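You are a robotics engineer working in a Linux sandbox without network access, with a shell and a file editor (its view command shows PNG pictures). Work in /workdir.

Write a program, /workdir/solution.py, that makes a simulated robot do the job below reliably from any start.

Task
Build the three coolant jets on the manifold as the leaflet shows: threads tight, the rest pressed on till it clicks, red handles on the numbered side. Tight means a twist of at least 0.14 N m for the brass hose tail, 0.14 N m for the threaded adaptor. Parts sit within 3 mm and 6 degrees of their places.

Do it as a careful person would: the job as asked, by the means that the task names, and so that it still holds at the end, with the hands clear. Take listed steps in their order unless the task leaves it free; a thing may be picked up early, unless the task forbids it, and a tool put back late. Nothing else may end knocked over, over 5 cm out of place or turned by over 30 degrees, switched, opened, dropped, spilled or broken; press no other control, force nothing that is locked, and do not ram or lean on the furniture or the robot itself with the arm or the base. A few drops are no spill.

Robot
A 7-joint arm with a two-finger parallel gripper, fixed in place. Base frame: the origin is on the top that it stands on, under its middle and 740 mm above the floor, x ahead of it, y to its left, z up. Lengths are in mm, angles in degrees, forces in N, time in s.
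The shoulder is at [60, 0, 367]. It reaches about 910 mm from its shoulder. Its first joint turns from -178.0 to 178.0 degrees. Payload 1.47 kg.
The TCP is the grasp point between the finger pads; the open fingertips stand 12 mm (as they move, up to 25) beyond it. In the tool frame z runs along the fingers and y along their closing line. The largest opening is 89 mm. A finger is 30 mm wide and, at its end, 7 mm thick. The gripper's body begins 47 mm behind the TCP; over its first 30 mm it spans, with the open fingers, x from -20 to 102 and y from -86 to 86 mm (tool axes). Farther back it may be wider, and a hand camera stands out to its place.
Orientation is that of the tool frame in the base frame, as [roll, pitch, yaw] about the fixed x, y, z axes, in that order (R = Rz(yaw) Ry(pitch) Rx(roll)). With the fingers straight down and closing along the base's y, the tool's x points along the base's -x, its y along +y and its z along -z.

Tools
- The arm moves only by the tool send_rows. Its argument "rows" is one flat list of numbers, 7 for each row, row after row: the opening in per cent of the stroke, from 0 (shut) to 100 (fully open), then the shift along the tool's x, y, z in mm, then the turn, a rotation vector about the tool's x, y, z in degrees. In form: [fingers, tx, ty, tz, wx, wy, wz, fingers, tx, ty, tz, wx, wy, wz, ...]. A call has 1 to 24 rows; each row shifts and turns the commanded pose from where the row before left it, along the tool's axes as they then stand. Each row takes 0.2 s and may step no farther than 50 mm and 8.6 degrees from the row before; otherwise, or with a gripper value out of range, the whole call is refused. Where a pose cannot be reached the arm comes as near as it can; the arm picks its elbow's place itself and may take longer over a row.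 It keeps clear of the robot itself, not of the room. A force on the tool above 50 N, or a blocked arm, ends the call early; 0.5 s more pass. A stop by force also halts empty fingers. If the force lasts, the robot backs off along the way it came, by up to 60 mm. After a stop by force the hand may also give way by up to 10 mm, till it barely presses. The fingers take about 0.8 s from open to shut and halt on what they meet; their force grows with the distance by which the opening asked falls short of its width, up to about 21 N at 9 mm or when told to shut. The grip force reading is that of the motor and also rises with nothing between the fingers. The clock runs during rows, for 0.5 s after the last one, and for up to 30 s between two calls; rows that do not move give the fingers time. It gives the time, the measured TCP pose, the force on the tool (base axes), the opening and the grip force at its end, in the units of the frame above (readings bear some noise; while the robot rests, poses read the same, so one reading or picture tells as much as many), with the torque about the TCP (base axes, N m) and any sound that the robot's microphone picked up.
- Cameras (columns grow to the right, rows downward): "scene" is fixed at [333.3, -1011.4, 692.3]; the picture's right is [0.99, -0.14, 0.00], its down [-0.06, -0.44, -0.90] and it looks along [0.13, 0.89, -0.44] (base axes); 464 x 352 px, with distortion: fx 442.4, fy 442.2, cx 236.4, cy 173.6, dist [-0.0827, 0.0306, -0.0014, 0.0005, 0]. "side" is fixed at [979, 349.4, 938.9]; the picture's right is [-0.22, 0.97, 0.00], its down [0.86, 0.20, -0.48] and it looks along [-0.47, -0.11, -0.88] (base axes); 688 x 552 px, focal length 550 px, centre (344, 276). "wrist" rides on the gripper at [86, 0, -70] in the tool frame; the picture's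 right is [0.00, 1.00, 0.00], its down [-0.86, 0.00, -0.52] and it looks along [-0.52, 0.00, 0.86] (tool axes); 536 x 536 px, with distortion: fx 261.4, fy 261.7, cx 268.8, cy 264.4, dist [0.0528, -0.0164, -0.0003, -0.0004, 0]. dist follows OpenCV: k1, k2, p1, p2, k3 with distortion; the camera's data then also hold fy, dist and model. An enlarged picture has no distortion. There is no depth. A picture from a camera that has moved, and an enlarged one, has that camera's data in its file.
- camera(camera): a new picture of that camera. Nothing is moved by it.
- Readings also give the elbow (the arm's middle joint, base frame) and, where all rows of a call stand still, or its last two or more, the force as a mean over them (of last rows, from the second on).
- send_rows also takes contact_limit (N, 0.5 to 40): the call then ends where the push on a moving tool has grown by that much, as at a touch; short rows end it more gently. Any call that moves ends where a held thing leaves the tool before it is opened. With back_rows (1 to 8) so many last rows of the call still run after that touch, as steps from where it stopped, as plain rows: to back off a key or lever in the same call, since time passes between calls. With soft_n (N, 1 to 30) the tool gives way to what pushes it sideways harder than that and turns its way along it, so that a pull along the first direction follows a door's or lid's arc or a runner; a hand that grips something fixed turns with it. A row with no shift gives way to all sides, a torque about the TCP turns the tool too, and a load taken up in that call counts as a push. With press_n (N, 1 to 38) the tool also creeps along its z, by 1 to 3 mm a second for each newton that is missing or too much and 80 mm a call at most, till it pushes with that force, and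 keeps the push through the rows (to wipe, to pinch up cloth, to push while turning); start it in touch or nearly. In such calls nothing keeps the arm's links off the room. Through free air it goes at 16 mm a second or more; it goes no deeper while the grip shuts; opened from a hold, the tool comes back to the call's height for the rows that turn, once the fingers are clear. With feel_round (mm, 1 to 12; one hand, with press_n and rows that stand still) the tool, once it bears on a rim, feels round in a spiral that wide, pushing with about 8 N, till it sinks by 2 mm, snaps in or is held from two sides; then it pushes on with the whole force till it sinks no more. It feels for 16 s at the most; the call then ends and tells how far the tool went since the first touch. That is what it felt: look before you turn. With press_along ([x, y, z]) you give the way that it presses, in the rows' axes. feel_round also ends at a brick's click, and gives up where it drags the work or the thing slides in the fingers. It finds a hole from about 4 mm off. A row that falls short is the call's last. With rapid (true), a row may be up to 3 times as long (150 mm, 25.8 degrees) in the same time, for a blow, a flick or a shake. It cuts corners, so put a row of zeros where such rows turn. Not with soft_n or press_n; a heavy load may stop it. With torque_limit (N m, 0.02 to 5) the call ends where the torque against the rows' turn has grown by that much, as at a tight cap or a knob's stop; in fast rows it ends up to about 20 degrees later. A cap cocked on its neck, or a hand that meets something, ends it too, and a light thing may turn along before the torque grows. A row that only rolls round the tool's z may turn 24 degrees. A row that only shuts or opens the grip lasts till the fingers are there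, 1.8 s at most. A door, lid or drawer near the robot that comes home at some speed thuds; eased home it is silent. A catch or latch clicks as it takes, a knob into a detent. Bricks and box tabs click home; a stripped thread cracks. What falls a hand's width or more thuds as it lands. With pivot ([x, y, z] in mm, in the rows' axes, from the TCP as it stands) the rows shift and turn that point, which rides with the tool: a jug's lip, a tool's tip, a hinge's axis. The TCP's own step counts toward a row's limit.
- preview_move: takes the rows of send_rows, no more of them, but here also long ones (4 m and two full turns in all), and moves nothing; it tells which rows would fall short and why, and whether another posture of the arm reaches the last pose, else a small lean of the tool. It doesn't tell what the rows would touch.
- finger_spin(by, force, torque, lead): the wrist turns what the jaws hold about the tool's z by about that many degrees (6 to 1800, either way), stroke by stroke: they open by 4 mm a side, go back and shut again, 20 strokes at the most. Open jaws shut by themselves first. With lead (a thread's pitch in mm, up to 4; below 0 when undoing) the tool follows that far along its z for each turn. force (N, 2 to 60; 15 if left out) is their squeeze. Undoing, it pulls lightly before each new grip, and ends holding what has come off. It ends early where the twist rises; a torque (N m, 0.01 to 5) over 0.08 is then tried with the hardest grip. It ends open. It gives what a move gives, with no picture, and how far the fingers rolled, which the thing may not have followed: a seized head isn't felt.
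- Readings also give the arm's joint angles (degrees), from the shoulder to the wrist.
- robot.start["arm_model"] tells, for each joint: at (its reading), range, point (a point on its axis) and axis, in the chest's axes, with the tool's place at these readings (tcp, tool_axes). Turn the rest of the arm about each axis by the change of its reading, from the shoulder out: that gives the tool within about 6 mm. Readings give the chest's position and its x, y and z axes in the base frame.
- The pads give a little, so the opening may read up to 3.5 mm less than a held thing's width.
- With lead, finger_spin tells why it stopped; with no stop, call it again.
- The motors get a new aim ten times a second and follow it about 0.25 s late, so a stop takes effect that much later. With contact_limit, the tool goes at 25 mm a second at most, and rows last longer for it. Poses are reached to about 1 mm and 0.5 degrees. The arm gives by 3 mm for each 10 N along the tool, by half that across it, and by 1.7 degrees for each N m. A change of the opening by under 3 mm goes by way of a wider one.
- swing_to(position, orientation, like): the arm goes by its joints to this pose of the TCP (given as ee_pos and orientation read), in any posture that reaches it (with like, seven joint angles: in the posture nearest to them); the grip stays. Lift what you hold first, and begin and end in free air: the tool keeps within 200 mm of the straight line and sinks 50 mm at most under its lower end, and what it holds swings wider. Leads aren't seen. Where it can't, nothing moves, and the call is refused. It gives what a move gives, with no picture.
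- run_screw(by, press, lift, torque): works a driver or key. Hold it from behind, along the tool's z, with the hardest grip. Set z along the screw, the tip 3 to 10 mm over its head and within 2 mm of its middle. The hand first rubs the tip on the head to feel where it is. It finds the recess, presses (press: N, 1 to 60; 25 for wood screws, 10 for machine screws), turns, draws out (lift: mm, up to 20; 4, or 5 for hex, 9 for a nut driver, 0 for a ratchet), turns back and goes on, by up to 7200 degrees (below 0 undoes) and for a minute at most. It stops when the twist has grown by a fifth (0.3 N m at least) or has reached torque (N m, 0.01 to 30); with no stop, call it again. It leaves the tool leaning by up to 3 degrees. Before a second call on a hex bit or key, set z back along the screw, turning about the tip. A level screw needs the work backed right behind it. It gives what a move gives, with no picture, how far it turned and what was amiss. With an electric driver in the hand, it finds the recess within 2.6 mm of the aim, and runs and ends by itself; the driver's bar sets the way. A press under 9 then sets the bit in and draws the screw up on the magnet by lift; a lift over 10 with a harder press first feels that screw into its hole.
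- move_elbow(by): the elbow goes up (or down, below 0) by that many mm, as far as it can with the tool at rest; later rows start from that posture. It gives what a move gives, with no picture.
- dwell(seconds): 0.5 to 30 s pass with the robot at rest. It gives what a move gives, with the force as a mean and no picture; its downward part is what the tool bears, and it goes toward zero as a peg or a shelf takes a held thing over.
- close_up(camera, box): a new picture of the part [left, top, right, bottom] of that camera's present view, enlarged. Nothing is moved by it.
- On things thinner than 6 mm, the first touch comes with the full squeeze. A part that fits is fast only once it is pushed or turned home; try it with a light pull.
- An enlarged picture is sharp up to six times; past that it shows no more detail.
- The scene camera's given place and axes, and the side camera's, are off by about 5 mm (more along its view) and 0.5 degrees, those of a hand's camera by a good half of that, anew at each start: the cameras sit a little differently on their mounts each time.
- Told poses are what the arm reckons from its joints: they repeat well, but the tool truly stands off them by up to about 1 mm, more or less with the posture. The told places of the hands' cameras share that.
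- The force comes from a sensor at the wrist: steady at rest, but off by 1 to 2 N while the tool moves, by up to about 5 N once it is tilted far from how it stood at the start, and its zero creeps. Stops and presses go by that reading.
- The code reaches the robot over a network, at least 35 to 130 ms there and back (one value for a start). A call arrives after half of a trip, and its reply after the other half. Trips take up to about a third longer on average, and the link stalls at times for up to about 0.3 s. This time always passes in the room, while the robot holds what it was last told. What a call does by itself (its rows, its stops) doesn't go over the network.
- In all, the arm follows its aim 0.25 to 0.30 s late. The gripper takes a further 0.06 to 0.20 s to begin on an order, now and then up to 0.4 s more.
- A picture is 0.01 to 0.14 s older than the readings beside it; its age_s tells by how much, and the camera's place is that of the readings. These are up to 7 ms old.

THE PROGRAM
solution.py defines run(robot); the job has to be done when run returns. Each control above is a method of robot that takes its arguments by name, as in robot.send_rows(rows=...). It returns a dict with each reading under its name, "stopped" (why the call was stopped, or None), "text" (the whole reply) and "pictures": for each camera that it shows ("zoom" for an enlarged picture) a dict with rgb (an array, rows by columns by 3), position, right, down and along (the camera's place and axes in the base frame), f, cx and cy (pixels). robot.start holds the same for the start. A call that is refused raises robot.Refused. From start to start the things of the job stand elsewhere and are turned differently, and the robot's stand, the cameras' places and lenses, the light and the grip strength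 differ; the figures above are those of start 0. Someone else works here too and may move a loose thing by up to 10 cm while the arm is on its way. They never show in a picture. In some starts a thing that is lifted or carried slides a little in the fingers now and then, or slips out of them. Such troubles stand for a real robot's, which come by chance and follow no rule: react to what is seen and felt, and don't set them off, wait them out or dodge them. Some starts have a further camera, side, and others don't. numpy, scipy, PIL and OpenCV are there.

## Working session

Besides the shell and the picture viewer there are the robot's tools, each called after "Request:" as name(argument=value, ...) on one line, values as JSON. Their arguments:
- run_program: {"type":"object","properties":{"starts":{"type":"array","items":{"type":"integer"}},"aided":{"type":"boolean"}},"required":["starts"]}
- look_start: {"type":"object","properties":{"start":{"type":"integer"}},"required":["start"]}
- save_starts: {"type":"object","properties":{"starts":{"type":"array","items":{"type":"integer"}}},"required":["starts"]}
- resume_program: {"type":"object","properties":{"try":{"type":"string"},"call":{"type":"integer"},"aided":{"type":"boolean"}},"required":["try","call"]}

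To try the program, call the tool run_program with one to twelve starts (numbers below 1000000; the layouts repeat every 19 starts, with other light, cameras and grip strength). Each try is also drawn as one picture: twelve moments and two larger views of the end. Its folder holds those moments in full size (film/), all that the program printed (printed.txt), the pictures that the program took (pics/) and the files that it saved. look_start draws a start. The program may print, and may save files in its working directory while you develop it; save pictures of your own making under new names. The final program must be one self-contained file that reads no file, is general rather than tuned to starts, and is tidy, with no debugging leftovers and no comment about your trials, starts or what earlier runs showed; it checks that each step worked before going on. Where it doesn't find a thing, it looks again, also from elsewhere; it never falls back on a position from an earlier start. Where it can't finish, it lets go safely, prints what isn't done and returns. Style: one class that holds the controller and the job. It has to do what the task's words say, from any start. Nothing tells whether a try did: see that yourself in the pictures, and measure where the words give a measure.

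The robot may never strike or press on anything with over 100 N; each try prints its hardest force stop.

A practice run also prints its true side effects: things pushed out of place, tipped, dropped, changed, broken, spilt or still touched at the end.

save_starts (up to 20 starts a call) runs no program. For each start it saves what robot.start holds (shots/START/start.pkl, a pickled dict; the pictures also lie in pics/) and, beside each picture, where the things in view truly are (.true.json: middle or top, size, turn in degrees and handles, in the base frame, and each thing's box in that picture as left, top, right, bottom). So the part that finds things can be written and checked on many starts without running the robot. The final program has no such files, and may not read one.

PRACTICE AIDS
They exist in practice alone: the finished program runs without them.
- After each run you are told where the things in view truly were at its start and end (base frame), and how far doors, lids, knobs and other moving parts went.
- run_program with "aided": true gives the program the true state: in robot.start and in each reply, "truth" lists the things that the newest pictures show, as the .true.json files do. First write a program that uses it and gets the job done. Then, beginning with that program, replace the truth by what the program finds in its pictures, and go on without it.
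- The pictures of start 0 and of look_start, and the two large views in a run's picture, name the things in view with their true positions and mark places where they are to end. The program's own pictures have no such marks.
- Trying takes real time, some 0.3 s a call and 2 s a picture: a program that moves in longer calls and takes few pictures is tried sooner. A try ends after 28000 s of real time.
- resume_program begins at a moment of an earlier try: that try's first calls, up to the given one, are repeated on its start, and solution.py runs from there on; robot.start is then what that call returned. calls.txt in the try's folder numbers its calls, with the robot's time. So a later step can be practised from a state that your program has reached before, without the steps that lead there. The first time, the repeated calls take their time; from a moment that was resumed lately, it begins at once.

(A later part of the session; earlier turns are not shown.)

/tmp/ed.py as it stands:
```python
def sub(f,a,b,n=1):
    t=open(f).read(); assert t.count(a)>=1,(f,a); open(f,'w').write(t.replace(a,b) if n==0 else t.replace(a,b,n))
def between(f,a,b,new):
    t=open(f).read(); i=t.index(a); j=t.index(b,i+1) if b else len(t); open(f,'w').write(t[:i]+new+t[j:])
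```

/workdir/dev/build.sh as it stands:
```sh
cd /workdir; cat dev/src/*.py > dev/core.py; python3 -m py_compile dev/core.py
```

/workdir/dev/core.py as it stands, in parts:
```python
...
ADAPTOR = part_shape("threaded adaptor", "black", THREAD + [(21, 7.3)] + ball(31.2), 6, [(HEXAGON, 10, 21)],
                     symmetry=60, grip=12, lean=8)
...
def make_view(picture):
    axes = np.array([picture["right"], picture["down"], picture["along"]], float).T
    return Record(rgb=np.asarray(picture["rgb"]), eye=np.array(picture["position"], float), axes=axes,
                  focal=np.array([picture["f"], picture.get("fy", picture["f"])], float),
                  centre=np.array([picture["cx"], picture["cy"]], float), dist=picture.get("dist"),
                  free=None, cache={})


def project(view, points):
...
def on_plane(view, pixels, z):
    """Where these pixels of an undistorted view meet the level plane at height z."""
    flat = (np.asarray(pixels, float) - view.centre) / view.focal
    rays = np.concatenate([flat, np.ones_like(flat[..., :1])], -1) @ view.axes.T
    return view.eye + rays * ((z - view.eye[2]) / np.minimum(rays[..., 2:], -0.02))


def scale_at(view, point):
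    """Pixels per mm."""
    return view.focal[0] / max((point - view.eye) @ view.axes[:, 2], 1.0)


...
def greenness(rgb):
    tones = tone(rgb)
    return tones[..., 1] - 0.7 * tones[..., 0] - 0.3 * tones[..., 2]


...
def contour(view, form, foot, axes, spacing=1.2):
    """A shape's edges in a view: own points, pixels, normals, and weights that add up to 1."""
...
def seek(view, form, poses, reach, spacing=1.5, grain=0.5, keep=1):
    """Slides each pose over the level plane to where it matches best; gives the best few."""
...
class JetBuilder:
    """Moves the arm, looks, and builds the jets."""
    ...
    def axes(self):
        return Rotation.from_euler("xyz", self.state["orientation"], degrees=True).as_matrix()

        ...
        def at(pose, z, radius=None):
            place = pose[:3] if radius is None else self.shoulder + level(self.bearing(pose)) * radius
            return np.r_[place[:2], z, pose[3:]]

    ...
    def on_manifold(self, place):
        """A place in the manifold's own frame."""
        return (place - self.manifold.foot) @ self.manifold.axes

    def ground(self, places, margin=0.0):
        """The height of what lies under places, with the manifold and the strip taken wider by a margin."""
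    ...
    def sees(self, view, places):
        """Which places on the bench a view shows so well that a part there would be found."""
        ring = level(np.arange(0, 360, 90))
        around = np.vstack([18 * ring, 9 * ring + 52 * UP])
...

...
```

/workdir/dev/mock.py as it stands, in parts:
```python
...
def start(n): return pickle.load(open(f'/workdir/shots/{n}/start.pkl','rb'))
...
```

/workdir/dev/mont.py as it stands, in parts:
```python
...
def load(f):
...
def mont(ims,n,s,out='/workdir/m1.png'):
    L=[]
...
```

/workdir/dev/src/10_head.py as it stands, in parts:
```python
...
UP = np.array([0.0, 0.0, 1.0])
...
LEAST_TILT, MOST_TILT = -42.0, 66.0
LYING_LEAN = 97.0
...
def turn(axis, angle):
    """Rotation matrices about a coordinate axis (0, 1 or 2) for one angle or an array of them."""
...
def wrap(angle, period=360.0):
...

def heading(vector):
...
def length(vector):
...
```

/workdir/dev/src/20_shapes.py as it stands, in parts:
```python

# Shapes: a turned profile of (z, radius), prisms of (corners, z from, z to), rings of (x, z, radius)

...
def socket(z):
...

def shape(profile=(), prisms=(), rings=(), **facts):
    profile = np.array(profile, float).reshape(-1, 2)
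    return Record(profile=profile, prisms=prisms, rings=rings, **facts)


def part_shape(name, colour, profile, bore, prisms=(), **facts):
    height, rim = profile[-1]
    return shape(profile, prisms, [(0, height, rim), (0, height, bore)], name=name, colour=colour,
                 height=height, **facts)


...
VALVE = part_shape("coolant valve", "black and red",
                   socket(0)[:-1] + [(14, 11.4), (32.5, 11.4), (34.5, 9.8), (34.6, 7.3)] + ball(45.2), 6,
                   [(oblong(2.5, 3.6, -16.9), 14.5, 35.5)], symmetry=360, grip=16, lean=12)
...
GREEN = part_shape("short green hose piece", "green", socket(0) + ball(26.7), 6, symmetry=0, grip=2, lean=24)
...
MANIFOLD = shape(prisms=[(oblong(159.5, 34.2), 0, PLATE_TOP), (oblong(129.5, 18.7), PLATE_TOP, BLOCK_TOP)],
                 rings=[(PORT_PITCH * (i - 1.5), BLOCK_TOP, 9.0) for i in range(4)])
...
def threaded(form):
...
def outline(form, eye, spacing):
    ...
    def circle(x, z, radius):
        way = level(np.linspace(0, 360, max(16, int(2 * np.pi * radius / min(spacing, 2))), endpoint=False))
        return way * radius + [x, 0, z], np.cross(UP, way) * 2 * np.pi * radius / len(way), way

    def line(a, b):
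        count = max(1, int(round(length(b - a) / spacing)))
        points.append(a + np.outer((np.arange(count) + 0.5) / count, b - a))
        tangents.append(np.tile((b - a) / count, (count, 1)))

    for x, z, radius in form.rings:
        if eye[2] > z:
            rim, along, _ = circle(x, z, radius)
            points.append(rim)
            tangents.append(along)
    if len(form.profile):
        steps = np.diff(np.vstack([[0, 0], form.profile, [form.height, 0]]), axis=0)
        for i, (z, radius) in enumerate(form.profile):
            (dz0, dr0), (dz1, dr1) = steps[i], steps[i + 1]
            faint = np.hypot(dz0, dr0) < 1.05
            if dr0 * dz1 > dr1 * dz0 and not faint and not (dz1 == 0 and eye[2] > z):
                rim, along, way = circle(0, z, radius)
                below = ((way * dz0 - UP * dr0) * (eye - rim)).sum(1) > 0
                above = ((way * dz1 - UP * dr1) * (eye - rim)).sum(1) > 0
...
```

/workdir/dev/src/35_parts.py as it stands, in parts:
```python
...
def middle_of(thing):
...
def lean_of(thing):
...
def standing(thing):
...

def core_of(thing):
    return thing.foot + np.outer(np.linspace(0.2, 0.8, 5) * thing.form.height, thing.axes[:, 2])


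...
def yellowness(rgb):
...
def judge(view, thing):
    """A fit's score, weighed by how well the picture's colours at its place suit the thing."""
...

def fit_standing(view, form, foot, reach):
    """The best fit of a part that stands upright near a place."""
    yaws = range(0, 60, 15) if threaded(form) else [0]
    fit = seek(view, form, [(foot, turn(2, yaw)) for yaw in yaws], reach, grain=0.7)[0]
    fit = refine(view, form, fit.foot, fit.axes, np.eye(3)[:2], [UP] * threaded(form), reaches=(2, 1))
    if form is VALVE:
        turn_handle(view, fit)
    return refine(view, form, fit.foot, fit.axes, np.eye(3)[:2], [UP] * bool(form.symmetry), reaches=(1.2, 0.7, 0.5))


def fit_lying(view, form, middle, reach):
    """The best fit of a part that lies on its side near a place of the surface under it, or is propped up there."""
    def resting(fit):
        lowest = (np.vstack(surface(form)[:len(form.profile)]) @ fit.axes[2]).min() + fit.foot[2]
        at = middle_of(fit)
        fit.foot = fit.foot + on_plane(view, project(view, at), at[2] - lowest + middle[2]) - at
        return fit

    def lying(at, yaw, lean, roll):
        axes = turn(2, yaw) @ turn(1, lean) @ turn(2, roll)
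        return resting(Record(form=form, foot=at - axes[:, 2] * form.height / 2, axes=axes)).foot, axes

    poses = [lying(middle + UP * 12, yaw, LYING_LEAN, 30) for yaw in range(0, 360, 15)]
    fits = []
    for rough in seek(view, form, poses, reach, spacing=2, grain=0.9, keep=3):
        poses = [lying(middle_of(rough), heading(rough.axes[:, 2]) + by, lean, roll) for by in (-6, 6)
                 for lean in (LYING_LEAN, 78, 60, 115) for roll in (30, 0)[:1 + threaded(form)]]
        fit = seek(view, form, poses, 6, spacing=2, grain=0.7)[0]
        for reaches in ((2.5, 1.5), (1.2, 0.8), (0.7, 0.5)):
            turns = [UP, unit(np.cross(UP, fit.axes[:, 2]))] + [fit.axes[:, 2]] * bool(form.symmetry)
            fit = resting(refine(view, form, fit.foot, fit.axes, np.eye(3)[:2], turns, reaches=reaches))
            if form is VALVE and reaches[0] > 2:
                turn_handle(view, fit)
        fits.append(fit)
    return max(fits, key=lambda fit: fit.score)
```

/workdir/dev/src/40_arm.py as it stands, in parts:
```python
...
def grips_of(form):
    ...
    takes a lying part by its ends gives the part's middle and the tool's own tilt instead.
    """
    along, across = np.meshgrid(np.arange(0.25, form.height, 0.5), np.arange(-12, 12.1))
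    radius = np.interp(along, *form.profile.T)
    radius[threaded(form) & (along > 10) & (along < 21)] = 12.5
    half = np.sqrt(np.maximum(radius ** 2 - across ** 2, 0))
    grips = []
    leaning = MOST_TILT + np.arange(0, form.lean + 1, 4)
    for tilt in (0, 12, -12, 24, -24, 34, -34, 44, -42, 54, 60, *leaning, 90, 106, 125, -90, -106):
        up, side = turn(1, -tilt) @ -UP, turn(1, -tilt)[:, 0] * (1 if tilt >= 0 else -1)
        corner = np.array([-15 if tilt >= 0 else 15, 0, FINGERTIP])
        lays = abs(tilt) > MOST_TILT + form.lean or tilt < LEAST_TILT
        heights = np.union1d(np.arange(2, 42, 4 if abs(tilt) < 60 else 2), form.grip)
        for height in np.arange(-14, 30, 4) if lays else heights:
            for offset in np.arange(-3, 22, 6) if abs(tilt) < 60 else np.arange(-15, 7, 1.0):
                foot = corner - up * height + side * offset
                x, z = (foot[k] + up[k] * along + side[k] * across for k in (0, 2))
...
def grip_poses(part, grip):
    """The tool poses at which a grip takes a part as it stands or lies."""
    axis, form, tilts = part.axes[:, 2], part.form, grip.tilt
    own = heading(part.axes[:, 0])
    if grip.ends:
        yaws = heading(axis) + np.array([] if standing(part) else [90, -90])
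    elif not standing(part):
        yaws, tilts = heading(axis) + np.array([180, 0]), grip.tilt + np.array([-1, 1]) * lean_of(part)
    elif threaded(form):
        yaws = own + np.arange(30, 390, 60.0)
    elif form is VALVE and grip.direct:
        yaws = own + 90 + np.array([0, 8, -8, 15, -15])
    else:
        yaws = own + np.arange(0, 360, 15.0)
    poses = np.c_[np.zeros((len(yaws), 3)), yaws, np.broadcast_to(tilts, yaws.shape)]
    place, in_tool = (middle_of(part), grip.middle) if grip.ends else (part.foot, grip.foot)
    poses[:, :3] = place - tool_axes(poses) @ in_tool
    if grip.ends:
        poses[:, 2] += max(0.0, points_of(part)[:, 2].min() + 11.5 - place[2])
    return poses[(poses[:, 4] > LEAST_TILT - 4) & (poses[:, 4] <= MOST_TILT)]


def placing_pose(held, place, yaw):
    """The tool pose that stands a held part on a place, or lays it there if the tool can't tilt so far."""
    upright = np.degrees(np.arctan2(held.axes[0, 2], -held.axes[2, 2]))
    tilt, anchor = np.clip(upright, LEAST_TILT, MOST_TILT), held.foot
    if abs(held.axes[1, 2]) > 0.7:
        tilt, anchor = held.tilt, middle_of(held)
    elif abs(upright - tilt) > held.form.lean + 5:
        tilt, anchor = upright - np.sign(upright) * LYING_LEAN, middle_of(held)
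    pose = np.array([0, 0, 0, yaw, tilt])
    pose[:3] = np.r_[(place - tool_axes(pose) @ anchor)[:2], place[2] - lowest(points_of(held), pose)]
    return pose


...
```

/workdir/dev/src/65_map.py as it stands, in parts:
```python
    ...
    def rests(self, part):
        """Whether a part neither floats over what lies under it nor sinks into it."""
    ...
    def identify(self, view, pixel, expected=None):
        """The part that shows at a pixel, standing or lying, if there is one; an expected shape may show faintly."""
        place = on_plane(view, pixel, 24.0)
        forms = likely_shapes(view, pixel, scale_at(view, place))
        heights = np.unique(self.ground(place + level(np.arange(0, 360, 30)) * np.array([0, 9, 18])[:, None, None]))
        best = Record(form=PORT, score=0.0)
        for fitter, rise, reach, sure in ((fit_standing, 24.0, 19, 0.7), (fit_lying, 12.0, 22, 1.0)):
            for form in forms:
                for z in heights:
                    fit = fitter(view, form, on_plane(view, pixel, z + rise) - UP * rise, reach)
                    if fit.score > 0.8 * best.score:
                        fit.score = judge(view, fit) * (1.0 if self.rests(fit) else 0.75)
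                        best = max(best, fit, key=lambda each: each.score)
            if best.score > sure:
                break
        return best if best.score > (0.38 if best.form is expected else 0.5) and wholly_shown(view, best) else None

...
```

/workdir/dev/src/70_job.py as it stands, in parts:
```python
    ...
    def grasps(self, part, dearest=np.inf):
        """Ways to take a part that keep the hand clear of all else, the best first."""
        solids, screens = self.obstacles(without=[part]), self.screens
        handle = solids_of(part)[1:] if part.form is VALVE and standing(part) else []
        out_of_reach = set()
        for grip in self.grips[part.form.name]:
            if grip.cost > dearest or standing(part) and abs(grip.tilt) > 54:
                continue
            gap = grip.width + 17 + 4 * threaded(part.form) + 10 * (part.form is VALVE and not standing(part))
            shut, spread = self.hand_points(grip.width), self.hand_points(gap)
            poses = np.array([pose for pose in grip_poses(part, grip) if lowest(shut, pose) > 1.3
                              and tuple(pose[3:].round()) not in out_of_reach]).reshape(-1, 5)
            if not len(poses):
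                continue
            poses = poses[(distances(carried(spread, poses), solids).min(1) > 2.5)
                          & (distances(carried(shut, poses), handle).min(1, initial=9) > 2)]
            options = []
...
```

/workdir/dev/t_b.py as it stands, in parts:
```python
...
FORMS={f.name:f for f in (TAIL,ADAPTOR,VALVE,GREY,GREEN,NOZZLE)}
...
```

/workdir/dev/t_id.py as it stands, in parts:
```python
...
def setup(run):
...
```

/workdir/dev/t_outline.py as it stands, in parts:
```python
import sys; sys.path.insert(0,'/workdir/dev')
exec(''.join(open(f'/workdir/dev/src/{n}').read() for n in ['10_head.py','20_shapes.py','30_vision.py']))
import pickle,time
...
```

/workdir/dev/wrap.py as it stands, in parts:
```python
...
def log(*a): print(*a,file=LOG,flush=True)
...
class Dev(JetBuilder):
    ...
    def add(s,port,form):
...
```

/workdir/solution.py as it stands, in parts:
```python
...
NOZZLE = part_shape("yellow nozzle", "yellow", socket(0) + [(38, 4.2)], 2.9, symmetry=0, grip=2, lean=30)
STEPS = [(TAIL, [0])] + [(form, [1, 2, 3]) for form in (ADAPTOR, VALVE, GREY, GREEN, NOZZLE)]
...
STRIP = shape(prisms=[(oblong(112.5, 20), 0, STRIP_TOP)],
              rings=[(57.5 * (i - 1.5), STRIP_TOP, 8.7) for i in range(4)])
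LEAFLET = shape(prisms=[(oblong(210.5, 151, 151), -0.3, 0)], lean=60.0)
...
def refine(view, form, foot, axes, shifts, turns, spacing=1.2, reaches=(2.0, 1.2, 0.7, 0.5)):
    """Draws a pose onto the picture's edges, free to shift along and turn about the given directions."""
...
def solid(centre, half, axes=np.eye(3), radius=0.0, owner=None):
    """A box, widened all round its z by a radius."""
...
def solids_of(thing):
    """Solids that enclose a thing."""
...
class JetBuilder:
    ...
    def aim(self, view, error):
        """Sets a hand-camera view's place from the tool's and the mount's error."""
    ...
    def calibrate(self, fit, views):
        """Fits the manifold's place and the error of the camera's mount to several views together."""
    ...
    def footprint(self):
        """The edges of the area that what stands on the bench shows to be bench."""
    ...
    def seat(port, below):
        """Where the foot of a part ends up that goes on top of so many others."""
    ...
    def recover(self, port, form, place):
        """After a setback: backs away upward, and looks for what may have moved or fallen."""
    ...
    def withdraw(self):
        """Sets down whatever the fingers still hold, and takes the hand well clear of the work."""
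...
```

View /workdir/m1.png

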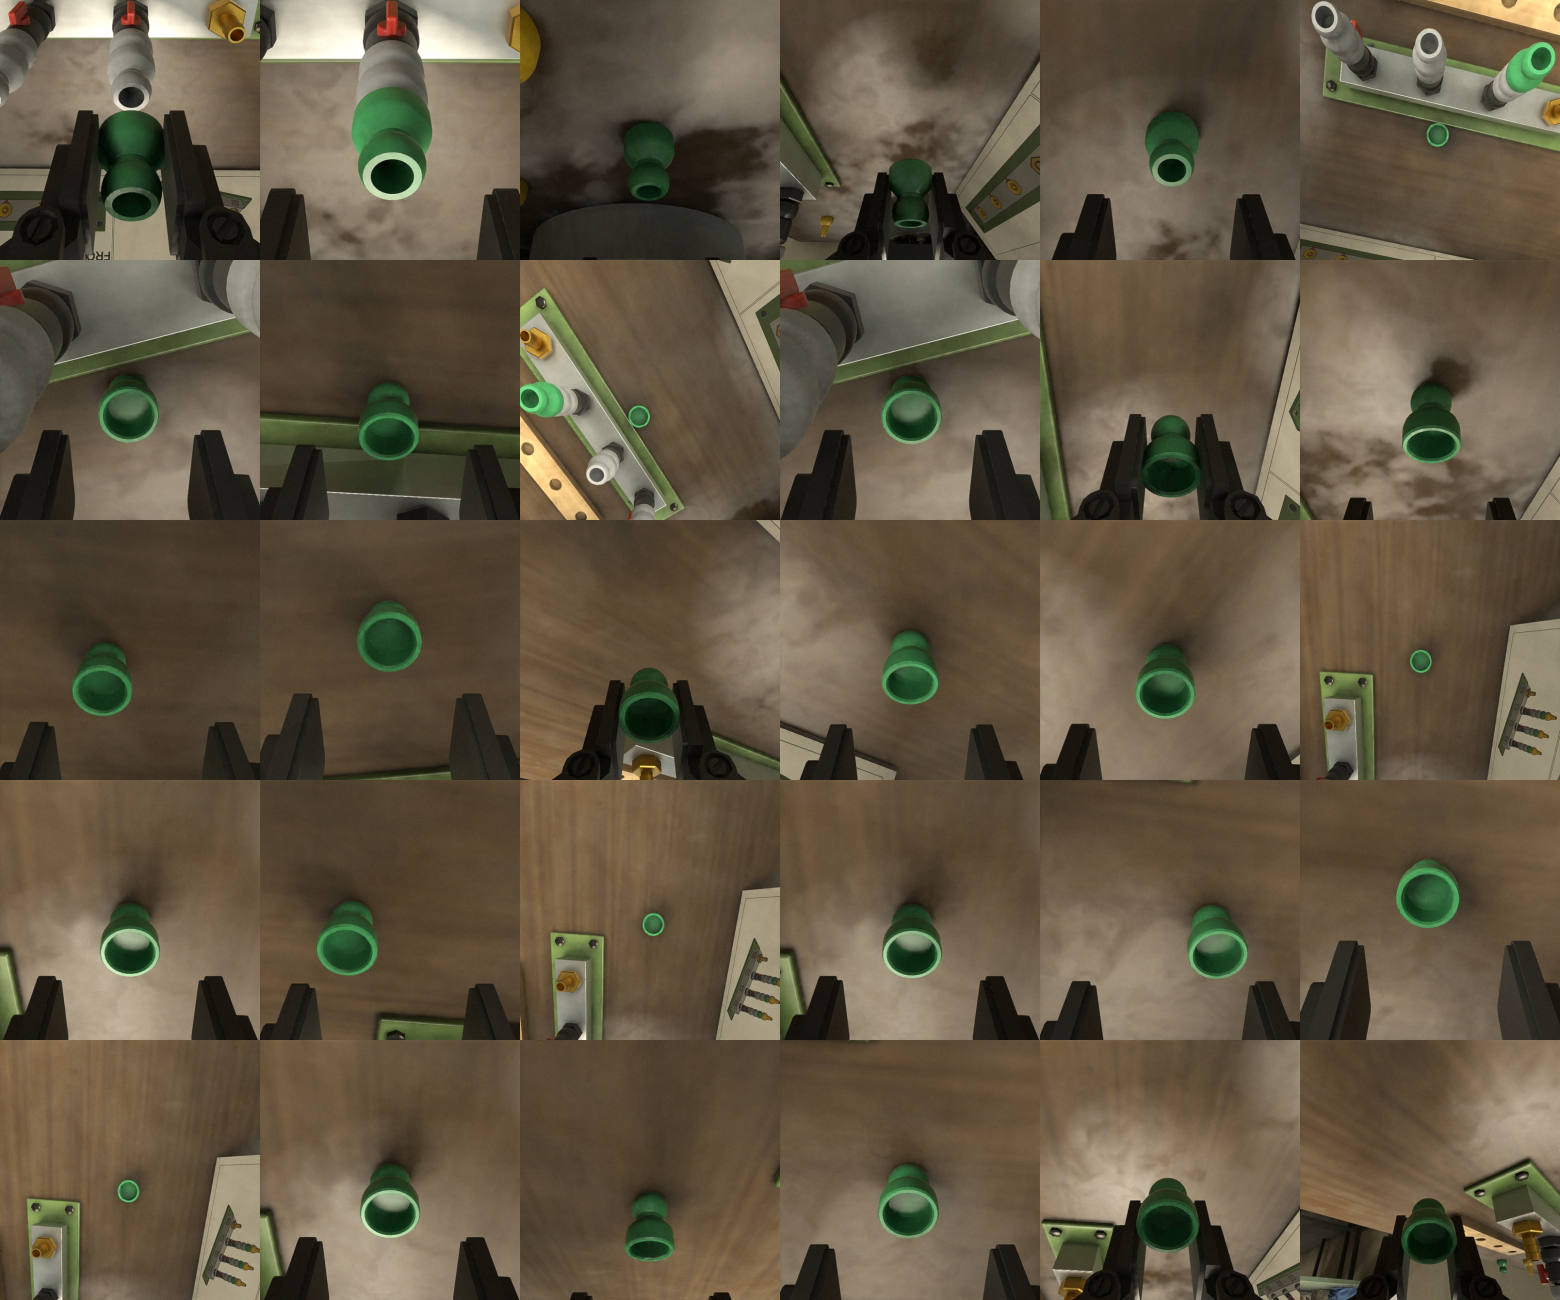

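```bash
cd /workdir; cp -r dev/src /tmp/src_v3; cat > /tmp/e1.py <<'E'
import sys; sys.path.insert(0,'/tmp')
from ed import *
S='/workdir/dev/src/'
sub(S+'20_shapes.py','''def shape(profile=(), prisms=(), rings=(), **facts):
    profile = np.array(profile, float).reshape(-1, 2)
    return Record(profile=profile, prisms=prisms, rings=rings, **facts)


def part_shape(name, colour, profile, bore, prisms=(), **facts):
    height, rim = profile[-1]
    return shape(profile, prisms, [(0, height, rim), (0, height, bore)], name=name, colour=colour,
                 height=height, **facts)
''','''def shape(profile=(), prisms=(), rings=(), under=(), **facts):
    profile = np.array(profile, float).reshape(-1, 2)
    return Record(profile=profile, prisms=prisms, rings=rings, under=under, **facts)


def part_shape(name, colour, profile, bore, prisms=(), **facts):
    height, rim = profile[-1]
    mouth = 10.2 if profile[0] == socket(0)[0] else bore
    return shape(profile, prisms, [(0, height, rim), (0, height, bore)], [(0, 0, mouth)], name=name, colour=colour,
                 height=height, **facts)
''')
sub(S+'20_shapes.py','''    for x, z, radius in form.rings:
        if eye[2] > z:
            rim, along, _ = circle(x, z, radius)
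            points.append(rim)
            tangents.append(along)
''','''    for ring in form.under if eye[2] < 0 else [ring for ring in form.rings if eye[2] > ring[1]]:
        rim, along, _ = circle(*ring)
        points.append(rim)
        tangents.append(along)
''')
sub(S+'10_head.py','''# Shapes: a turned profile of (z, radius), prisms of (corners, z from, z to), rings of (x, z, radius)''',
'''# Shapes: a turned profile of (z, radius), prisms of (corners, z from, z to), rings of (x, z, radius) on top and under''') if 'Shapes: a turned' in open(S+'10_head.py').read() else sub(S+'20_shapes.py','''# Shapes: a turned profile of (z, radius), prisms of (corners, z from, z to), rings of (x, z, radius)''',
'''# Shapes: a turned profile of (z, radius), prisms of (corners, z from, z to), rings of (x, z, radius) on top and under''')
sub(S+'35_parts.py','''def core_of(thing):''','''def lying(thing):
    return 18 <= lean_of(thing) <= 162


def core_of(thing):''')
sub(S+'35_parts.py','''def fit_standing(view, form, foot, reach):
    """The best fit of a part that stands upright near a place."""
    yaws = range(0, 60, 15) if threaded(form) else [0]
    fit = seek(view, form, [(foot, turn(2, yaw)) for yaw in yaws], reach, grain=0.7)[0]
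''','''def fit_standing(view, form, foot, reach, lean=0):
    """The best fit of a part that stands with its foot near a place."""
    yaws = range(0, 60, 15) if threaded(form) else [0]
    fit = seek(view, form, [(foot, turn(2, yaw) @ turn(0, lean)) for yaw in yaws], reach, grain=0.7)[0]
''')
sub(S+'35_parts.py','''def fit_lying(view, form, middle, reach):''','''def fit_upended(view, form, place, reach):
    """The best fit of a part that stands on its head near a place."""
    return fit_standing(view, form, place + UP * form.height, reach, 180)


def fit_lying(view, form, middle, reach):''')
sub(S+'35_parts.py','''    def lying(at, yaw, lean, roll):''','''    def laid(at, yaw, lean, roll):''')
sub(S+'35_parts.py','''[lying(middle + UP * 12''','''[laid(middle + UP * 12''')
sub(S+'35_parts.py','''[lying(middle_of(rough)''','''[laid(middle_of(rough)''')
sub(S+'65_map.py','''        """The part that shows at a pixel, standing or lying, if there is one; an expected shape may show faintly."""''',
'''        """The part that shows at a pixel, however it rests, if there is one; an expected shape may show faintly."""''')
sub(S+'65_map.py','''        for fitter, rise, reach, sure in ((fit_standing, 24.0, 19, 0.7), (fit_lying, 12.0, 22, 1.0)):
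''','''        for fitter, rise, reach, trust in ((fit_standing, 24, 19, 1), (fit_lying, 12, 22, 1), (fit_upended, 24, 19, 0.9)):
''')
sub(S+'65_map.py','''judge(view, fit) * (1.0 if self.rests(fit) else 0.75)''','''judge(view, fit) * trust * (1.0 if self.rests(fit) else 0.75)''')
sub(S+'65_map.py','''            if best.score > sure:
''','''            if best.score > 0.7 and standing(best):
''')
sub(S+'40_arm.py','''*leaning, 90, 106, 125, -90, -106):''','''*leaning, 90, 106, 125, 150, 160, -90, -106, -130):''')
sub(S+'40_arm.py','''    """The tool poses at which a grip takes a part as it stands or lies."""
    axis, form, tilts = part.axes[:, 2], part.form, grip.tilt
    own = heading(part.axes[:, 0])
    if grip.ends:
        yaws = heading(axis) + np.array([] if standing(part) else [90, -90])
    elif not standing(part):
        yaws, tilts = heading(axis) + np.array([180, 0]), grip.tilt + np.array([-1, 1]) * lean_of(part)
''','''    """The tool poses at which a grip takes a part as it rests."""
    axis, form = part.axes[:, 2], part.form
    own, tilts = heading(part.axes[:, 0]), grip.tilt if standing(part) else wrap(grip.tilt + 180)
    if grip.ends:
        yaws, tilts = heading(axis) + np.array([90, -90] if lying(part) else []), grip.tilt
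    elif lying(part):
        yaws, tilts = heading(axis) + np.array([180, 0]), grip.tilt + np.array([-1, 1]) * lean_of(part)
''')
sub(S+'40_arm.py','''    tilt, anchor = np.clip(upright, LEAST_TILT, MOST_TILT), held.foot
    if abs(held.axes[1, 2]) > 0.7:
        tilt, anchor = held.tilt, middle_of(held)
    elif abs(upright - tilt) > held.form.lean + 5:
        tilt, anchor = upright - np.sign(upright) * LYING_LEAN, middle_of(held)
''','''    tilt, anchor = np.clip(upright, LEAST_TILT, MOST_TILT), held.foot
    if abs(held.axes[1, 2]) > 0.7:
        tilt, anchor = held.tilt, middle_of(held)
    elif abs(upright - tilt) > held.form.lean + 5:
        tilt, anchor = np.clip(upright - np.sign(upright) * LYING_LEAN, LEAST_TILT, MOST_TILT), middle_of(held)
''')
sub(S+'70_job.py','''if part.form is VALVE and standing(part) else []''','''if part.form is VALVE and not lying(part) else []''')
sub(S+'70_job.py','''10 * (part.form is VALVE and not standing(part))''','''10 * (part.form is VALVE and lying(part))''')
E
python3 /tmp/e1.py && sh dev/build.sh && awk 'length>120{print FILENAME": "FNR}' dev/src/*.py
cat > dev/t_up.py <<'E'
import sys,json,pickle; sys.path.insert(0,'/workdir/dev')
from wrap import *
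P='/workdir/runs/048_start431/pics/%03d_zoom.'
def view(n):
    d=json.load(open(P%n+'json')); d['rgb']=cv2.imread(P%n+'png')[...,::-1].copy(); v=make_view(d); v.free=np.ones(v.rgb.shape[:2],np.float32); return v
s=JetBuilder.__new__(JetBuilder); s.manifold=Record(form=MANIFOLD,foot=np.array([200,-355,0.]),axes=turn(2,90)); s.strip=None
ims=[]
for n in (482,485,502,516,520,525,531,536,558,562,566,585,589,599,602,607,612,615,619,623,628,631,636,640):
    v=view(n); g=((greenness(v.rgb)>0.3)&(yellowness(v.rgb)<0.5)).astype(np.uint8); k,lab,st,c=cv2.connectedComponentsWithStats(cv2.morphologyEx(g,cv2.MORPH_CLOSE,np.ones((9,9))))
    ok=[i for i in range(1,k) if st[i,4]>300]; i=min(ok,key=lambda i:length(c[i]-268)); p=c[i]
    if n==482: continue
    sc=[]
    for f,rise,reach in ((fit_standing,24,19),(fit_lying,12,22),(fit_upended,24,19)):
        fit=f(v,GREEN,on_plane(v,p,rise)-UP*rise,reach); sc.append(round(judge(v,fit),2))
    r=s.identify(v,p); print(n,sc,r and (r.form.name[:11],round(r.score,2),round(lean_of(r)),middle_of(r)))
    im=v.rgb[...,::-1].copy()
    if r:
        for q in contour(v,r.form,r.foot,r.axes).pixels: cv2.circle(im,q.round().astype(int).tolist(),1,(255,0,255),-1)
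    x,y=np.clip(p.astype(int)-110,0,536-220); ims.append(im[y:y+220,x:x+220])
from mont import mont; mont(ims,8,190)
E
cd /tmp && python3 /workdir/dev/t_up.py
```

```text
dev/src/65_map.py: 29
485 [0.52, 0.34, 0.18] ('short green', 0.52, 0, array([168., -58.,  16.]))
502 [0.68, 0.35, 0.27] ('short green', 0.68, 0, array([  76. , -349.9,   16. ]))
516 [0.66, 0.0, 0.86] ('short green', 0.77, 180, array([ 151.2, -341.8,   16. ]))
520 [0.39, 0.6, 0.66] ('short green', 0.6, 103, array([ 151.1, -339.3,   12. ]))
525 [0.33, 0.45, 0.65] ('short green', 0.59, 180, array([ 153.3, -339.1,   16. ]))
531 [0.71, 0.0, 0.87] ('short green', 0.71, 0, array([ 151.1, -339.7,   16. ]))
536 [0.39, 0.57, 0.67] ('short green', 0.6, 180, array([ 150.2, -341.6,   16. ]))
558 [0.25, 0.4, 0.84] ('short green', 0.75, 180, array([  74.4, -443.7,   16. ]))
562 [0.33, 0.44, 0.64] ('short green', 0.58, 180, array([  76.7, -443.9,   16. ]))
566 [0.3, 0.26, 0.55] None
585 [0.36, 0.51, 0.76] ('short green', 0.69, 180, array([  93.2, -531. ,   16. ]))
589 [0.41, 0.49, 0.78] ('short green', 0.7, 180, array([  91.7, -529. ,   16. ]))
599 [0.66, 0.34, 0.91] ('short green', 0.82, 180, array([ 102.1, -534. ,   16. ]))
602 [0.39, 0.54, 0.78] ('short green', 0.7, 180, array([ 102.2, -533.2,   16. ]))
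607 [0.34, 0.46, 0.67] ('short green', 0.61, 180, array([ 104.2, -533.5,   16. ]))
612 [0.65, 0.35, 0.92] ('short green', 0.83, 180, array([ 102., -534.,   16.]))
615 [0.36, 0.52, 0.77] ('short green', 0.69, 180, array([ 102.2, -533.1,   16. ]))
619 [0.35, 0.5, 0.78] ('short green', 0.7, 180, array([ 102.2, -536.2,   16. ]))
623 [0.37, 0.28, 0.62] ('short green', 0.55, 180, array([ 102.4, -535.5,   16. ]))
628 [0.67, 0.35, 0.92] ('short green', 0.82, 180, array([ 102., -534.,   16.]))
631 [0.39, 0.5, 0.78] ('short green', 0.71, 180, array([ 102.1, -533.4,   16. ]))
636 [0.16, 0.4, 0.67] ('short green', 0.6, 180, array([ 104.5, -536.4,   16. ]))
640 [0.36, 0.51, 0.78] ('short green', 0.7, 180, array([ 102.2, -535.6,   16. ]))
```

View /workdir/m1.png

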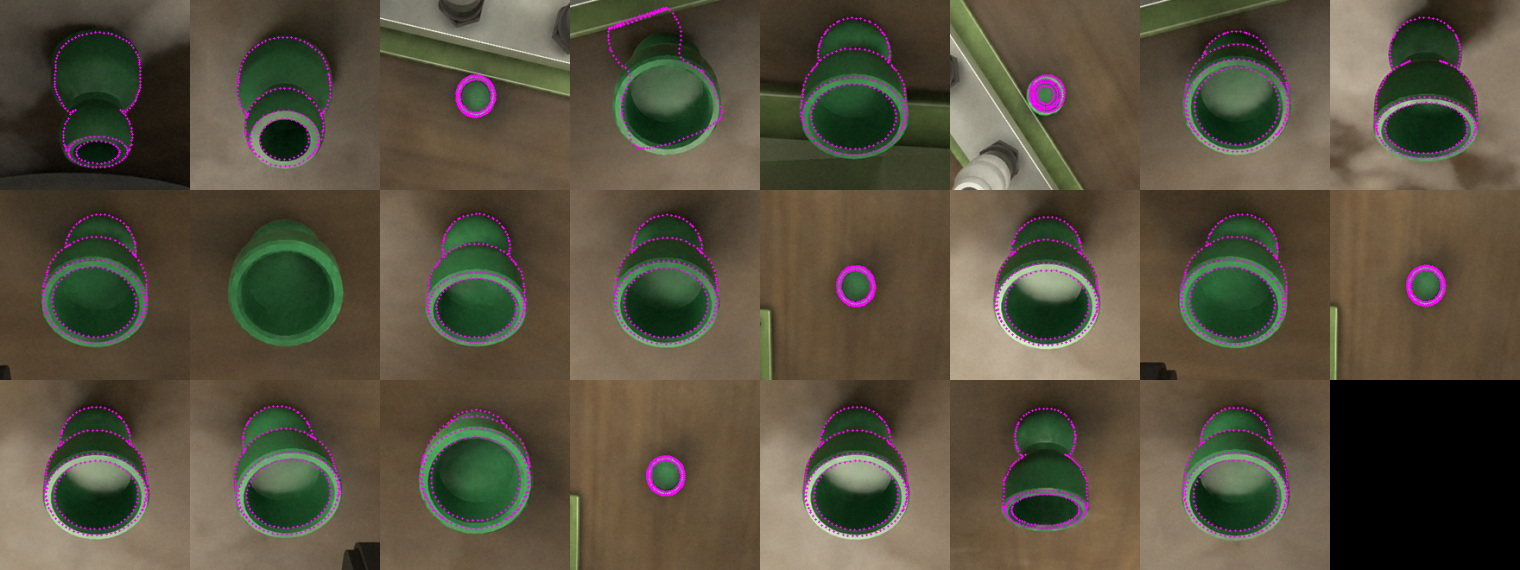

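```bash
cd /workdir; cat > /tmp/e2.py <<'E'
import sys; sys.path.insert(0,'/tmp')
from ed import *
S='/workdir/dev/src/'
sub(S+'65_map.py','''        for fitter, rise, reach, trust in ((fit_standing, 24, 19, 1), (fit_lying, 12, 22, 1), (fit_upended, 24, 19, 0.9)):
''','''        for fitter, rise, reach in ((fit_standing, 24.0, 19), (fit_lying, 12.0, 22), (fit_upended, 24.0, 19)):
''')
sub(S+'65_map.py','''judge(view, fit) * trust * (1.0''','''judge(view, fit) * (1.0''')
E
python3 /tmp/e2.py; sh dev/build.sh; sed -i 's/elif (r\[2\]>18)!=(tilt>20): k=.pose./elif (r[2]>18)!=(tilt>20) or (r[2]>162)!=(tilt>160): k="pose%d"%r[2]/' dev/t_id3.py; nproc; cd dev; (time (python3 t_id2.py 0 2 up & python3 t_id2.py 1 2 up; wait)) 2>&1 | grep -v '^$'; python3 t_id3.py up v; echo BASE; python3 t_id3.py new v | tail -11
```

```text
2
864 434.89436626434326
908 458.82922315597534
real	7m39.360s
user	15m3.545s
sys	0m3.575s
[(('adaptor', 'as grey'), 1), (('adaptor', 'none'), 1), (('adaptor', 'ok'), 266), (('adaptor', 'pose179'), 37), (('adaptor', 'pose180'), 19), (('adaptorL', 'ok'), 1), (('green', 'ok'), 335), (('greenL', 'ok'), 2), (('grey', 'none'), 1), (('grey', 'ok'), 304), (('greyL', 'ok'), 2), (('nozzle', 'ok'), 378), (('tail', 'ok'), 83), (('tailL', 'none'), 1), (('tailL', 'ok'), 35), (('valve', 'none'), 4), (('valve', 'ok'), 301), (('valveL', 'ok'), 1)]
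64 of 1772
3 031_start103/v007.pkl adaptor pose179 1.3 0.74
20 031_start103/v011.pkl adaptor pose180 1.2 0.71
32 031_start103/v013.pkl grey none 1.2 None
149 031_start105/v009.pkl adaptor pose179 1.3 0.73
172 031_start106/v008.pkl adaptor pose179 1.3 0.59
188 031_start106/v011.pkl adaptor pose179 1.2 0.59
220 031_start107/v010.pkl adaptor pose180 1.2 0.69
268 031_start108/v007.pkl valve none 1.5 None
338 031_start99/v007.pkl adaptor pose179 1.3 0.7
401 032_start109/v008.pkl adaptor pose180 1.3 0.71
412 032_start109/v010.pkl adaptor pose179 1.2 0.73
556 032_start113/v008.pkl adaptor pose179 1.2 0.68
562 032_start113/v009.pkl adaptor pose180 1.2 0.71
584 032_start113/v013.pkl adaptor pose180 1.2 0.67
601 032_start114/v008.pkl adaptor pose180 1.2 0.7
694 032_start119/v008.pkl adaptor pose179 1.4 0.67
695 032_start119/v008.pkl adaptor pose179 1.2 0.66
711 032_start119/v012.pkl adaptor pose180 1.2 0.65
744 032_start120/v008.pkl adaptor pose179 1.2 0.69
746 032_start120/v008.pkl adaptor pose180 1.4 0.66
782 032_start122/v010.pkl adaptor pose179 1.2 0.72
797 032_start126/v007.pkl adaptor pose179 1.4 0.73
803 032_start126/v008.pkl adaptor pose180 1.4 0.69
812 032_start126/v010.pkl adaptor pose179 1.2 0.7
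816 032_start126/v011.pkl adaptor pose179 1.4 0.66
841 032_start127/v007.pkl valve none 1.5 None
855 032_start127/v019.pkl adaptor pose179 1.6 0.61
865 037_start201/v008.pkl adaptor pose179 1.3 0.7
879 037_start201/v011.pkl adaptor pose180 1.3 0.69
881 037_start201/v011.pkl adaptor pose179 1.2 0.69
903 037_start202/v007.pkl adaptor pose179 1.3 0.74
917 037_start202/v010.pkl adaptor pose179 1.2 0.69
921 037_start202/v011.pkl adaptor pose179 1.4 0.74
1023 037_start211/v008.pkl adaptor pose180 1.4 0.61
1032 037_start211/v010.pkl adaptor pose179 1.2 0.64
1036 037_start211/v011.pkl adaptor pose180 1.2 0.61
1042 037_start211/v013.pkl adaptor pose180 1.4 0.7
1134 037_start218/v008.pkl adaptor pose179 1.2 0.68
1135 037_start218/v008.pkl adaptor pose179 1.5 0.64
1147 037_start218/v011.pkl adaptor pose179 1.4 0.65
1158 037_start218/v014.pkl adaptor pose179 1.2 0.6
1162 037_start218/v015.pkl adaptor pose180 1.4 0.6
1176 037_start218/v019.pkl valve none 1.8 None
1183 046_start300/v008.pkl adaptor pose179 1.2 0.62
1204 046_start300/v013.pkl adaptor pose180 1.3 0.71
1273 046_start310/v012.pkl adaptor as grey 1.3 0.76
1382 046_start403/v007.pkl adaptor pose180 1.2 0.73
1419 046_start404/v007.pkl adaptor pose179 1.2 0.62
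1423 046_start404/v008.pkl adaptor none 1.4 None
1424 046_start404/v008.pkl adaptor pose179 1.2 0.54
1434 046_start404/v010.pkl adaptor pose179 1.2 0.57
1437 046_start404/v011.pkl adaptor pose179 1.2 0.57
1444 046_start404/v019.pkl adaptor pose179 1.7 0.57
1448 046_start405/v007.pkl adaptor pose179 1.2 0.66
1475 046_start405/v012.pkl adaptor pose179 1.4 0.74
1478 046_start405/v013.pkl adaptor pose179 1.2 0.64
1479 046_start405/v013.pkl adaptor pose180 1.3 0.65
1526 046_start405/v037.pkl adaptor pose179 1.3 0.67
1537 046_start406/v007.pkl valve none 1.2 None
1557 046_start406/v012.pkl adaptor pose180 1.2 0.57
1636 046_start407/v007.pkl adaptor pose179 1.3 0.68
1652 046_start407/v011.pkl adaptor pose180 1.2 0.6
1678 046_start407/v018.pkl tail none 2.3 None
1712 046_start407/v040.pkl adaptor pose179 1.3 0.67
BASE
[(('adaptor', 'as grey'), 1), (('adaptor', 'none'), 2), (('adaptor', 'ok'), 321), (('adaptorL', 'ok'), 1), (('green', 'ok'), 335), (('greenL', 'ok'), 2), (('grey', 'none'), 1), (('grey', 'ok'), 304), (('greyL', 'ok'), 2), (('nozzle', 'ok'), 378), (('tail', 'ok'), 83), (('tailL', 'none'), 1), (('tailL', 'ok'), 35), (('valve', 'none'), 4), (('valve', 'ok'), 301), (('valveL', 'ok'), 1)]
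9 of 1772
32 031_start103/v013.pkl grey none 1.2 None
268 031_start108/v007.pkl valve none 1.5 None
841 032_start127/v007.pkl valve none 1.5 None
1176 037_start218/v019.pkl valve none 1.8 None
1273 046_start310/v012.pkl adaptor as grey 1.3 0.76
1423 046_start404/v008.pkl adaptor none 1.4 None
1424 046_start404/v008.pkl adaptor none 1.2 None
1537 046_start406/v007.pkl valve none 1.2 None
1678 046_start407/v018.pkl tail none 2.3 None
```

```bash
cd /workdir/dev; cat > t_up2.py <<'E'
from t_id import *
k=int(sys.argv[1]); out=[]
runs=[r for r in sorted(glob.glob('/workdir/runs/03[127]_*')+glob.glob('/workdir/runs/046_*')) if os.path.exists(r+'/fix.pkl')][k::2]
for run in runs:
    s=setup(run)
    for f in sorted(glob.glob(run+'/v*.pkl'))[6:]:
        d=load(f); v=d.view
        if not d.truth or d.held or d.half==40: continue
        for t in d.truth:
            if t['name'] not in FORMS: continue
            form=FORMS[t['name']]; c=np.array(t['centre'],float)
            if c[2]>60 or c[2]<0 or (c[2]>40 and abs(s.on_manifold(c)[1])<15): continue
            if d.half>=90 and form is not ADAPTOR: continue
            if not s.sees(v,(c*[1,1,0]+UP*s.ground(c))[None])[0]: continue
            p=project(v,c); z=float(s.ground(c)); at=lambda rise: on_plane(v,p,z+rise)-UP*rise
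            a=judge(v,fit_standing(v,form,at(24),19)) if t['tilt']<20 else judge(v,fit_lying(v,form,at(12),22))
            b=judge(v,fit_upended(v,form,at(24),19))
            out.append((f[14:],form.name,t['tilt'],scale_at(v,c),a,b))
pickle.dump(out,open('/tmp/up2_%d.pkl'%k,'wb'))
E
time (python3 t_up2.py 0 & python3 t_up2.py 1; wait); python3 - <<'E'
import pickle,numpy as np
R=sum((pickle.load(open('/tmp/up2_%d.pkl'%k,'rb')) for k in (0,1)),[])
for n in sorted({r[1] for r in R}):
  for ly in (0,1):
    for lo,hi in ((0,1.6),(1.6,2.5),(2.5,3.5),(3.5,20)):
        q=[r for r in R if r[1]==n and (r[2]>20)==ly and lo<=r[3]<hi and max(r[4],r[5])>.38]
        if q:
            x=np.array([r[5]/max(r[4],.01) for r in q]); print(n[-14:],'L'*ly,(lo,hi),len(q),'ratio p50 %.2f p95 %.2f top'%(np.median(x),np.percentile(x,95)),np.sort(x)[-4:].round(2))
E
```

```text
rass hose tail  (3.5, 20) 49 ratio p50 0.26 p95 0.35 top [0.34 0.35 0.36 0.41]
rass hose tail L (3.5, 20) 14 ratio p50 0.20 p95 0.26 top [0.21 0.23 0.23 0.33]
coolant valve  (2.5, 3.5) 1 ratio p50 0.23 p95 0.23 top [0.23]
coolant valve  (3.5, 20) 180 ratio p50 0.34 p95 0.43 top [0.46 0.46 0.48 0.48]
coolant valve L (3.5, 20) 1 ratio p50 0.22 p95 0.22 top [0.22]
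rey hose piece  (3.5, 20) 158 ratio p50 0.39 p95 0.48 top [0.5  0.5  0.5  0.52]
rey hose piece L (3.5, 20) 1 ratio p50 0.21 p95 0.21 top [0.21]
een hose piece  (3.5, 20) 146 ratio p50 0.35 p95 0.48 top [0.56 0.57 0.57 0.68]
een hose piece L (3.5, 20) 4 ratio p50 0.31 p95 0.46 top [0.26 0.26 0.36 0.48]
readed adaptor  (0, 1.6) 261 ratio p50 1.00 p95 1.08 top [1.12 1.12 1.15 1.18]
readed adaptor  (1.6, 2.5) 49 ratio p50 0.92 p95 1.01 top [1.   1.03 1.04 1.06]
readed adaptor  (2.5, 3.5) 1 ratio p50 0.76 p95 0.76 top [0.76]
readed adaptor  (3.5, 20) 160 ratio p50 0.53 p95 0.62 top [0.66 0.67 0.68 0.71]
readed adaptor L (0, 1.6) 1 ratio p50 0.57 p95 0.57 top [0.57]
readed adaptor L (3.5, 20) 1 ratio p50 0.31 p95 0.31 top [0.31]
yellow nozzle  (3.5, 20) 151 ratio p50 0.33 p95 0.48 top [0.51 0.51 0.51 0.52]
real	3m36.957s
user	7m0.606s
sys	0m8.694s
```

```bash
cd /workdir; cat > /tmp/e3.py <<'E'
import sys; sys.path.insert(0,'/tmp')
from ed import *
S='/workdir/dev/src/'
sub(S+'35_parts.py','''    """The best fit of a part that stands on its head near a place."""
    return fit_standing(view, form, place + UP * form.height, reach, 180)
''','''    """The best fit of a part that stands on its head near a place; it counts less from afar, where ends look alike."""
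    fit = fit_standing(view, form, place + UP * form.height, reach, 180)
    fit.score *= np.interp(scale_at(view, place), [2, 3.5], [0.75, 1])
    return fit
''')
E
python3 /tmp/e3.py; sh dev/build.sh; awk 'length>120{print FILENAME": "FNR}' dev/src/*.py
cat > dev/t_cal.py <<'E'
import sys,json,pickle; sys.path.insert(0,'/workdir/dev')
from wrap import *
st=pickle.load(open('/workdir/shots/431/start.pkl','rb'))
class R: start=st
s=JetBuilder(R())
P='/workdir/runs/048_start431/pics/%03d_zoom.'
def view(n):
    d=json.load(open(P%n+'json')); d['rgb']=cv2.imread(P%n+'png')[...,::-1].copy(); v=make_view(d); v.free=np.ones(v.rgb.shape[:2],np.float32)
    v.tool=Rotation.from_matrix(v.axes@s.mount.axes.T).as_matrix(); v.tcp=v.eye-v.tool@s.mount.place; return s.aim(v,np.zeros(6))
V=[view(n) for n in (5,9,13,18,21)]
fit=seek(V[0],MANIFOLD,[(np.array([200,-355,0.]),turn(2,90+by)) for by in np.arange(-6,6.1,1.5)],30,spacing=6,grain=1.8)[0]
fit=refine(V[0],MANIFOLD,fit.foot,fit.axes,np.eye(3),[UP],4,(6,4,2.5,1.5))
m=s.calibrate(fit,V); print(m.foot,heading(m.axes[:,0]),s.mount_error.round(2).tolist())
poses=[(m.foot-m.axes[:,1]*100,m.axes@turn(2,by)) for by in range(-12,13,2)]
sp=seek(V[0],STRIP,poses,60,spacing=5,grain=1.8)[0]; sp=refine(V[0],STRIP,sp.foot,sp.axes,np.eye(3)[:2],[UP],4,(5,3,2,1.5)); print(sp.foot,sp.score)
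v=s.aim(view(27),s.mount_error); poses=[(m.foot+m.axes[:,1]*190,m.axes@turn(2,by)@turn(0,60)) for by in range(-24,25,2)]
lf=seek(v,LEAFLET,poses,130,spacing=8,grain=2.5)[0]; lf=refine(v,LEAFLET,lf.foot,lf.axes,np.eye(3)[:2],[UP],6,(12,8,5,3)); print(lf.foot,lf.score)
pickle.dump([(x.foot,x.axes) for x in (m,sp,lf)]+[s.mount_error],open('/workdir/dev/f431.pkl','wb'))
E
cd /tmp; python3 /workdir/dev/t_cal.py; cd /workdir
cat > dev/sol_t431.py <<'E'
import sys
sys.path.insert(0,'/workdir/dev')
from wrap import *
def run(robot):
    st=pickle.load(open('/workdir/shots/431/start.pkl','rb')); m,sp,lf,err=pickle.load(open('/workdir/dev/f431.pkl','rb'))
    r=robot.dwell(seconds=.5); pics=robot.camera(camera='wrist')
    class R:
        Refused=robot.Refused; start={**st,**r,'pictures':pics['pictures']}
        def __getattr__(_,k): return getattr(robot,k)
    s=Dev(R()); foot,ax=m; s.mount_error=err; s.opening=0.0
    s.manifold=Record(form=MANIFOLD,foot=foot,axes=ax); s.strip=Record(form=STRIP,foot=sp[0],axes=sp[1])
    s.leaflet=lf=Record(form=LEAFLET,foot=lf[0],axes=lf[1])
    s.fixtures=solids_of(s.manifold)+solids_of(s.strip)+[solid(lf.foot+lf.axes@[0,150,-70],(215,156,72),lf.axes)]
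    s.bounds=[solid(foot+ax@[0,600,0],(2000,200,2000),ax)]
    s.ports=[Record(place=foot+ax@[x,0,z],parts=[]) for x,z,_ in MANIFOLD.rings]
    for f,i in [(f,i) for f,ks in STEPS for i in ks][:11]:
        port=s.ports[i]; port.parts.append(Record(form=f,foot=s.seat(port,len(port.parts)),axes=ax))
    s.loose=[Record(form=NOZZLE,foot=np.array([x,y,0.]),axes=np.eye(3)) for x,y in ((153,45),(334,-89),(236,-21))]+[Record(form=GREEN,foot=np.array([389,-131,0.]),axes=np.eye(3))]
    s.bench=s.footprint(); log(s.pose)
    s.recover(s.ports[2],GREEN,s.tcp); log([(p.form.name,p.foot,lean_of(p)) for p in s.loose])
    Dev.survey=lambda s: True; keep=list(core.STEPS)
    log('result',s.add(s.ports[2],GREEN)); s.withdraw()
E
cp dev/sol_t431.py solution.py
```

```text
[ 201.4 -355.8    0. ] 90.05097978808652 [-0.5, -1.23, 2.62, -0.03, 0.13, -0.01]
[ 300.1 -356.3    0. ] 0.9296960254814881
[  -4.8 -375.9    0. ] 0.6580936477994315
```

Request:
resume_program(try="048_start431", call=465, aided=true)

```text
start 431: the program ran to its end; ended at 1022 s after 74 calls; force stops 0; side effects: none; picture: runs/050_start431/film.png
truly, at the start (base frame, mm): brass hose tail middle [75.0, -287.0, 23.0], turned 81.0 degrees; threaded adaptor middle [123.0, -358.0, 18.0], turned 61.0 degrees; threaded adaptor middle [96.0, -427.0, 18.0], turned 42.0 degrees; threaded adaptor middle [113.0, -219.0, 18.0], turned -2.0 degrees; coolant valve middle [355.0, -709.0, 25.0], turned 174.0 degrees; coolant valve middle [236.0, -567.0, 25.0], turned 134.0 degrees; coolant valve middle [192.0, -674.0, 25.0], turned -138.0 degrees; long grey hose piece middle [306.0, -212.0, 26.0], turned 11.0 degrees; long grey hose piece middle [164.0, -590.0, 26.0], turned 86.0 degrees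; long grey hose piece middle [373.0, -526.0, 26.0], turned 37.0 degrees; short green hose piece middle [169.0, -56.0, 16.0], turned -28.0 degrees; short green hose piece middle [263.0, -93.0, 16.0], turned 22.0 degrees; short green hose piece middle [389.0, -131.0, 16.0], turned -97.0 degrees; yellow nozzle middle [153.0, 45.0, 19.0], turned -142.0 degrees; yellow nozzle middle [334.0, -89.0, 19.0], turned -79.0 degrees; yellow nozzle middle [236.0, -21.0, 19.0], turned 34.0 degrees
truly, at the end (base frame, mm): brass hose tail middle [200.0, -460.0, 49.0], turned 149.0 degrees; threaded adaptor middle [200.0, -390.0, 44.0], turned 149.0 degrees; threaded adaptor middle [200.0, -250.0, 44.0], turned 88.0 degrees; threaded adaptor middle [200.0, -320.0, 44.0], turned 87.0 degrees; coolant valve middle [204.0, -250.0, 76.0], turned 89.0 degrees; coolant valve middle [204.0, -390.0, 76.0], turned 89.0 degrees; coolant valve middle [204.0, -320.0, 76.0], turned 91.0 degrees; long grey hose piece middle [200.0, -320.0, 116.0], turned 11.0 degrees; long grey hose piece middle [200.0, -390.0, 116.0], turned 161.0 degrees; long grey hose piece middle [200.0, -250.0, 116.0], turned 97.0 degrees; short green hose piece middle [200.0, -320.0, 147.0], turned 14.0 degrees; short green hose piece middle [200.0, -390.0, 147.0], turned 40.0 degrees; short green hose piece middle [389.0, -131.0, 16.0], turned -97.0 degrees; yellow nozzle middle [153.0, 45.0, 19.0], turned -142.0 degrees; yellow nozzle middle [334.0, -89.0, 19.0], turned -79.0 degrees; yellow nozzle middle [236.0, -21.0, 19.0], turned 34.0 degrees
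```

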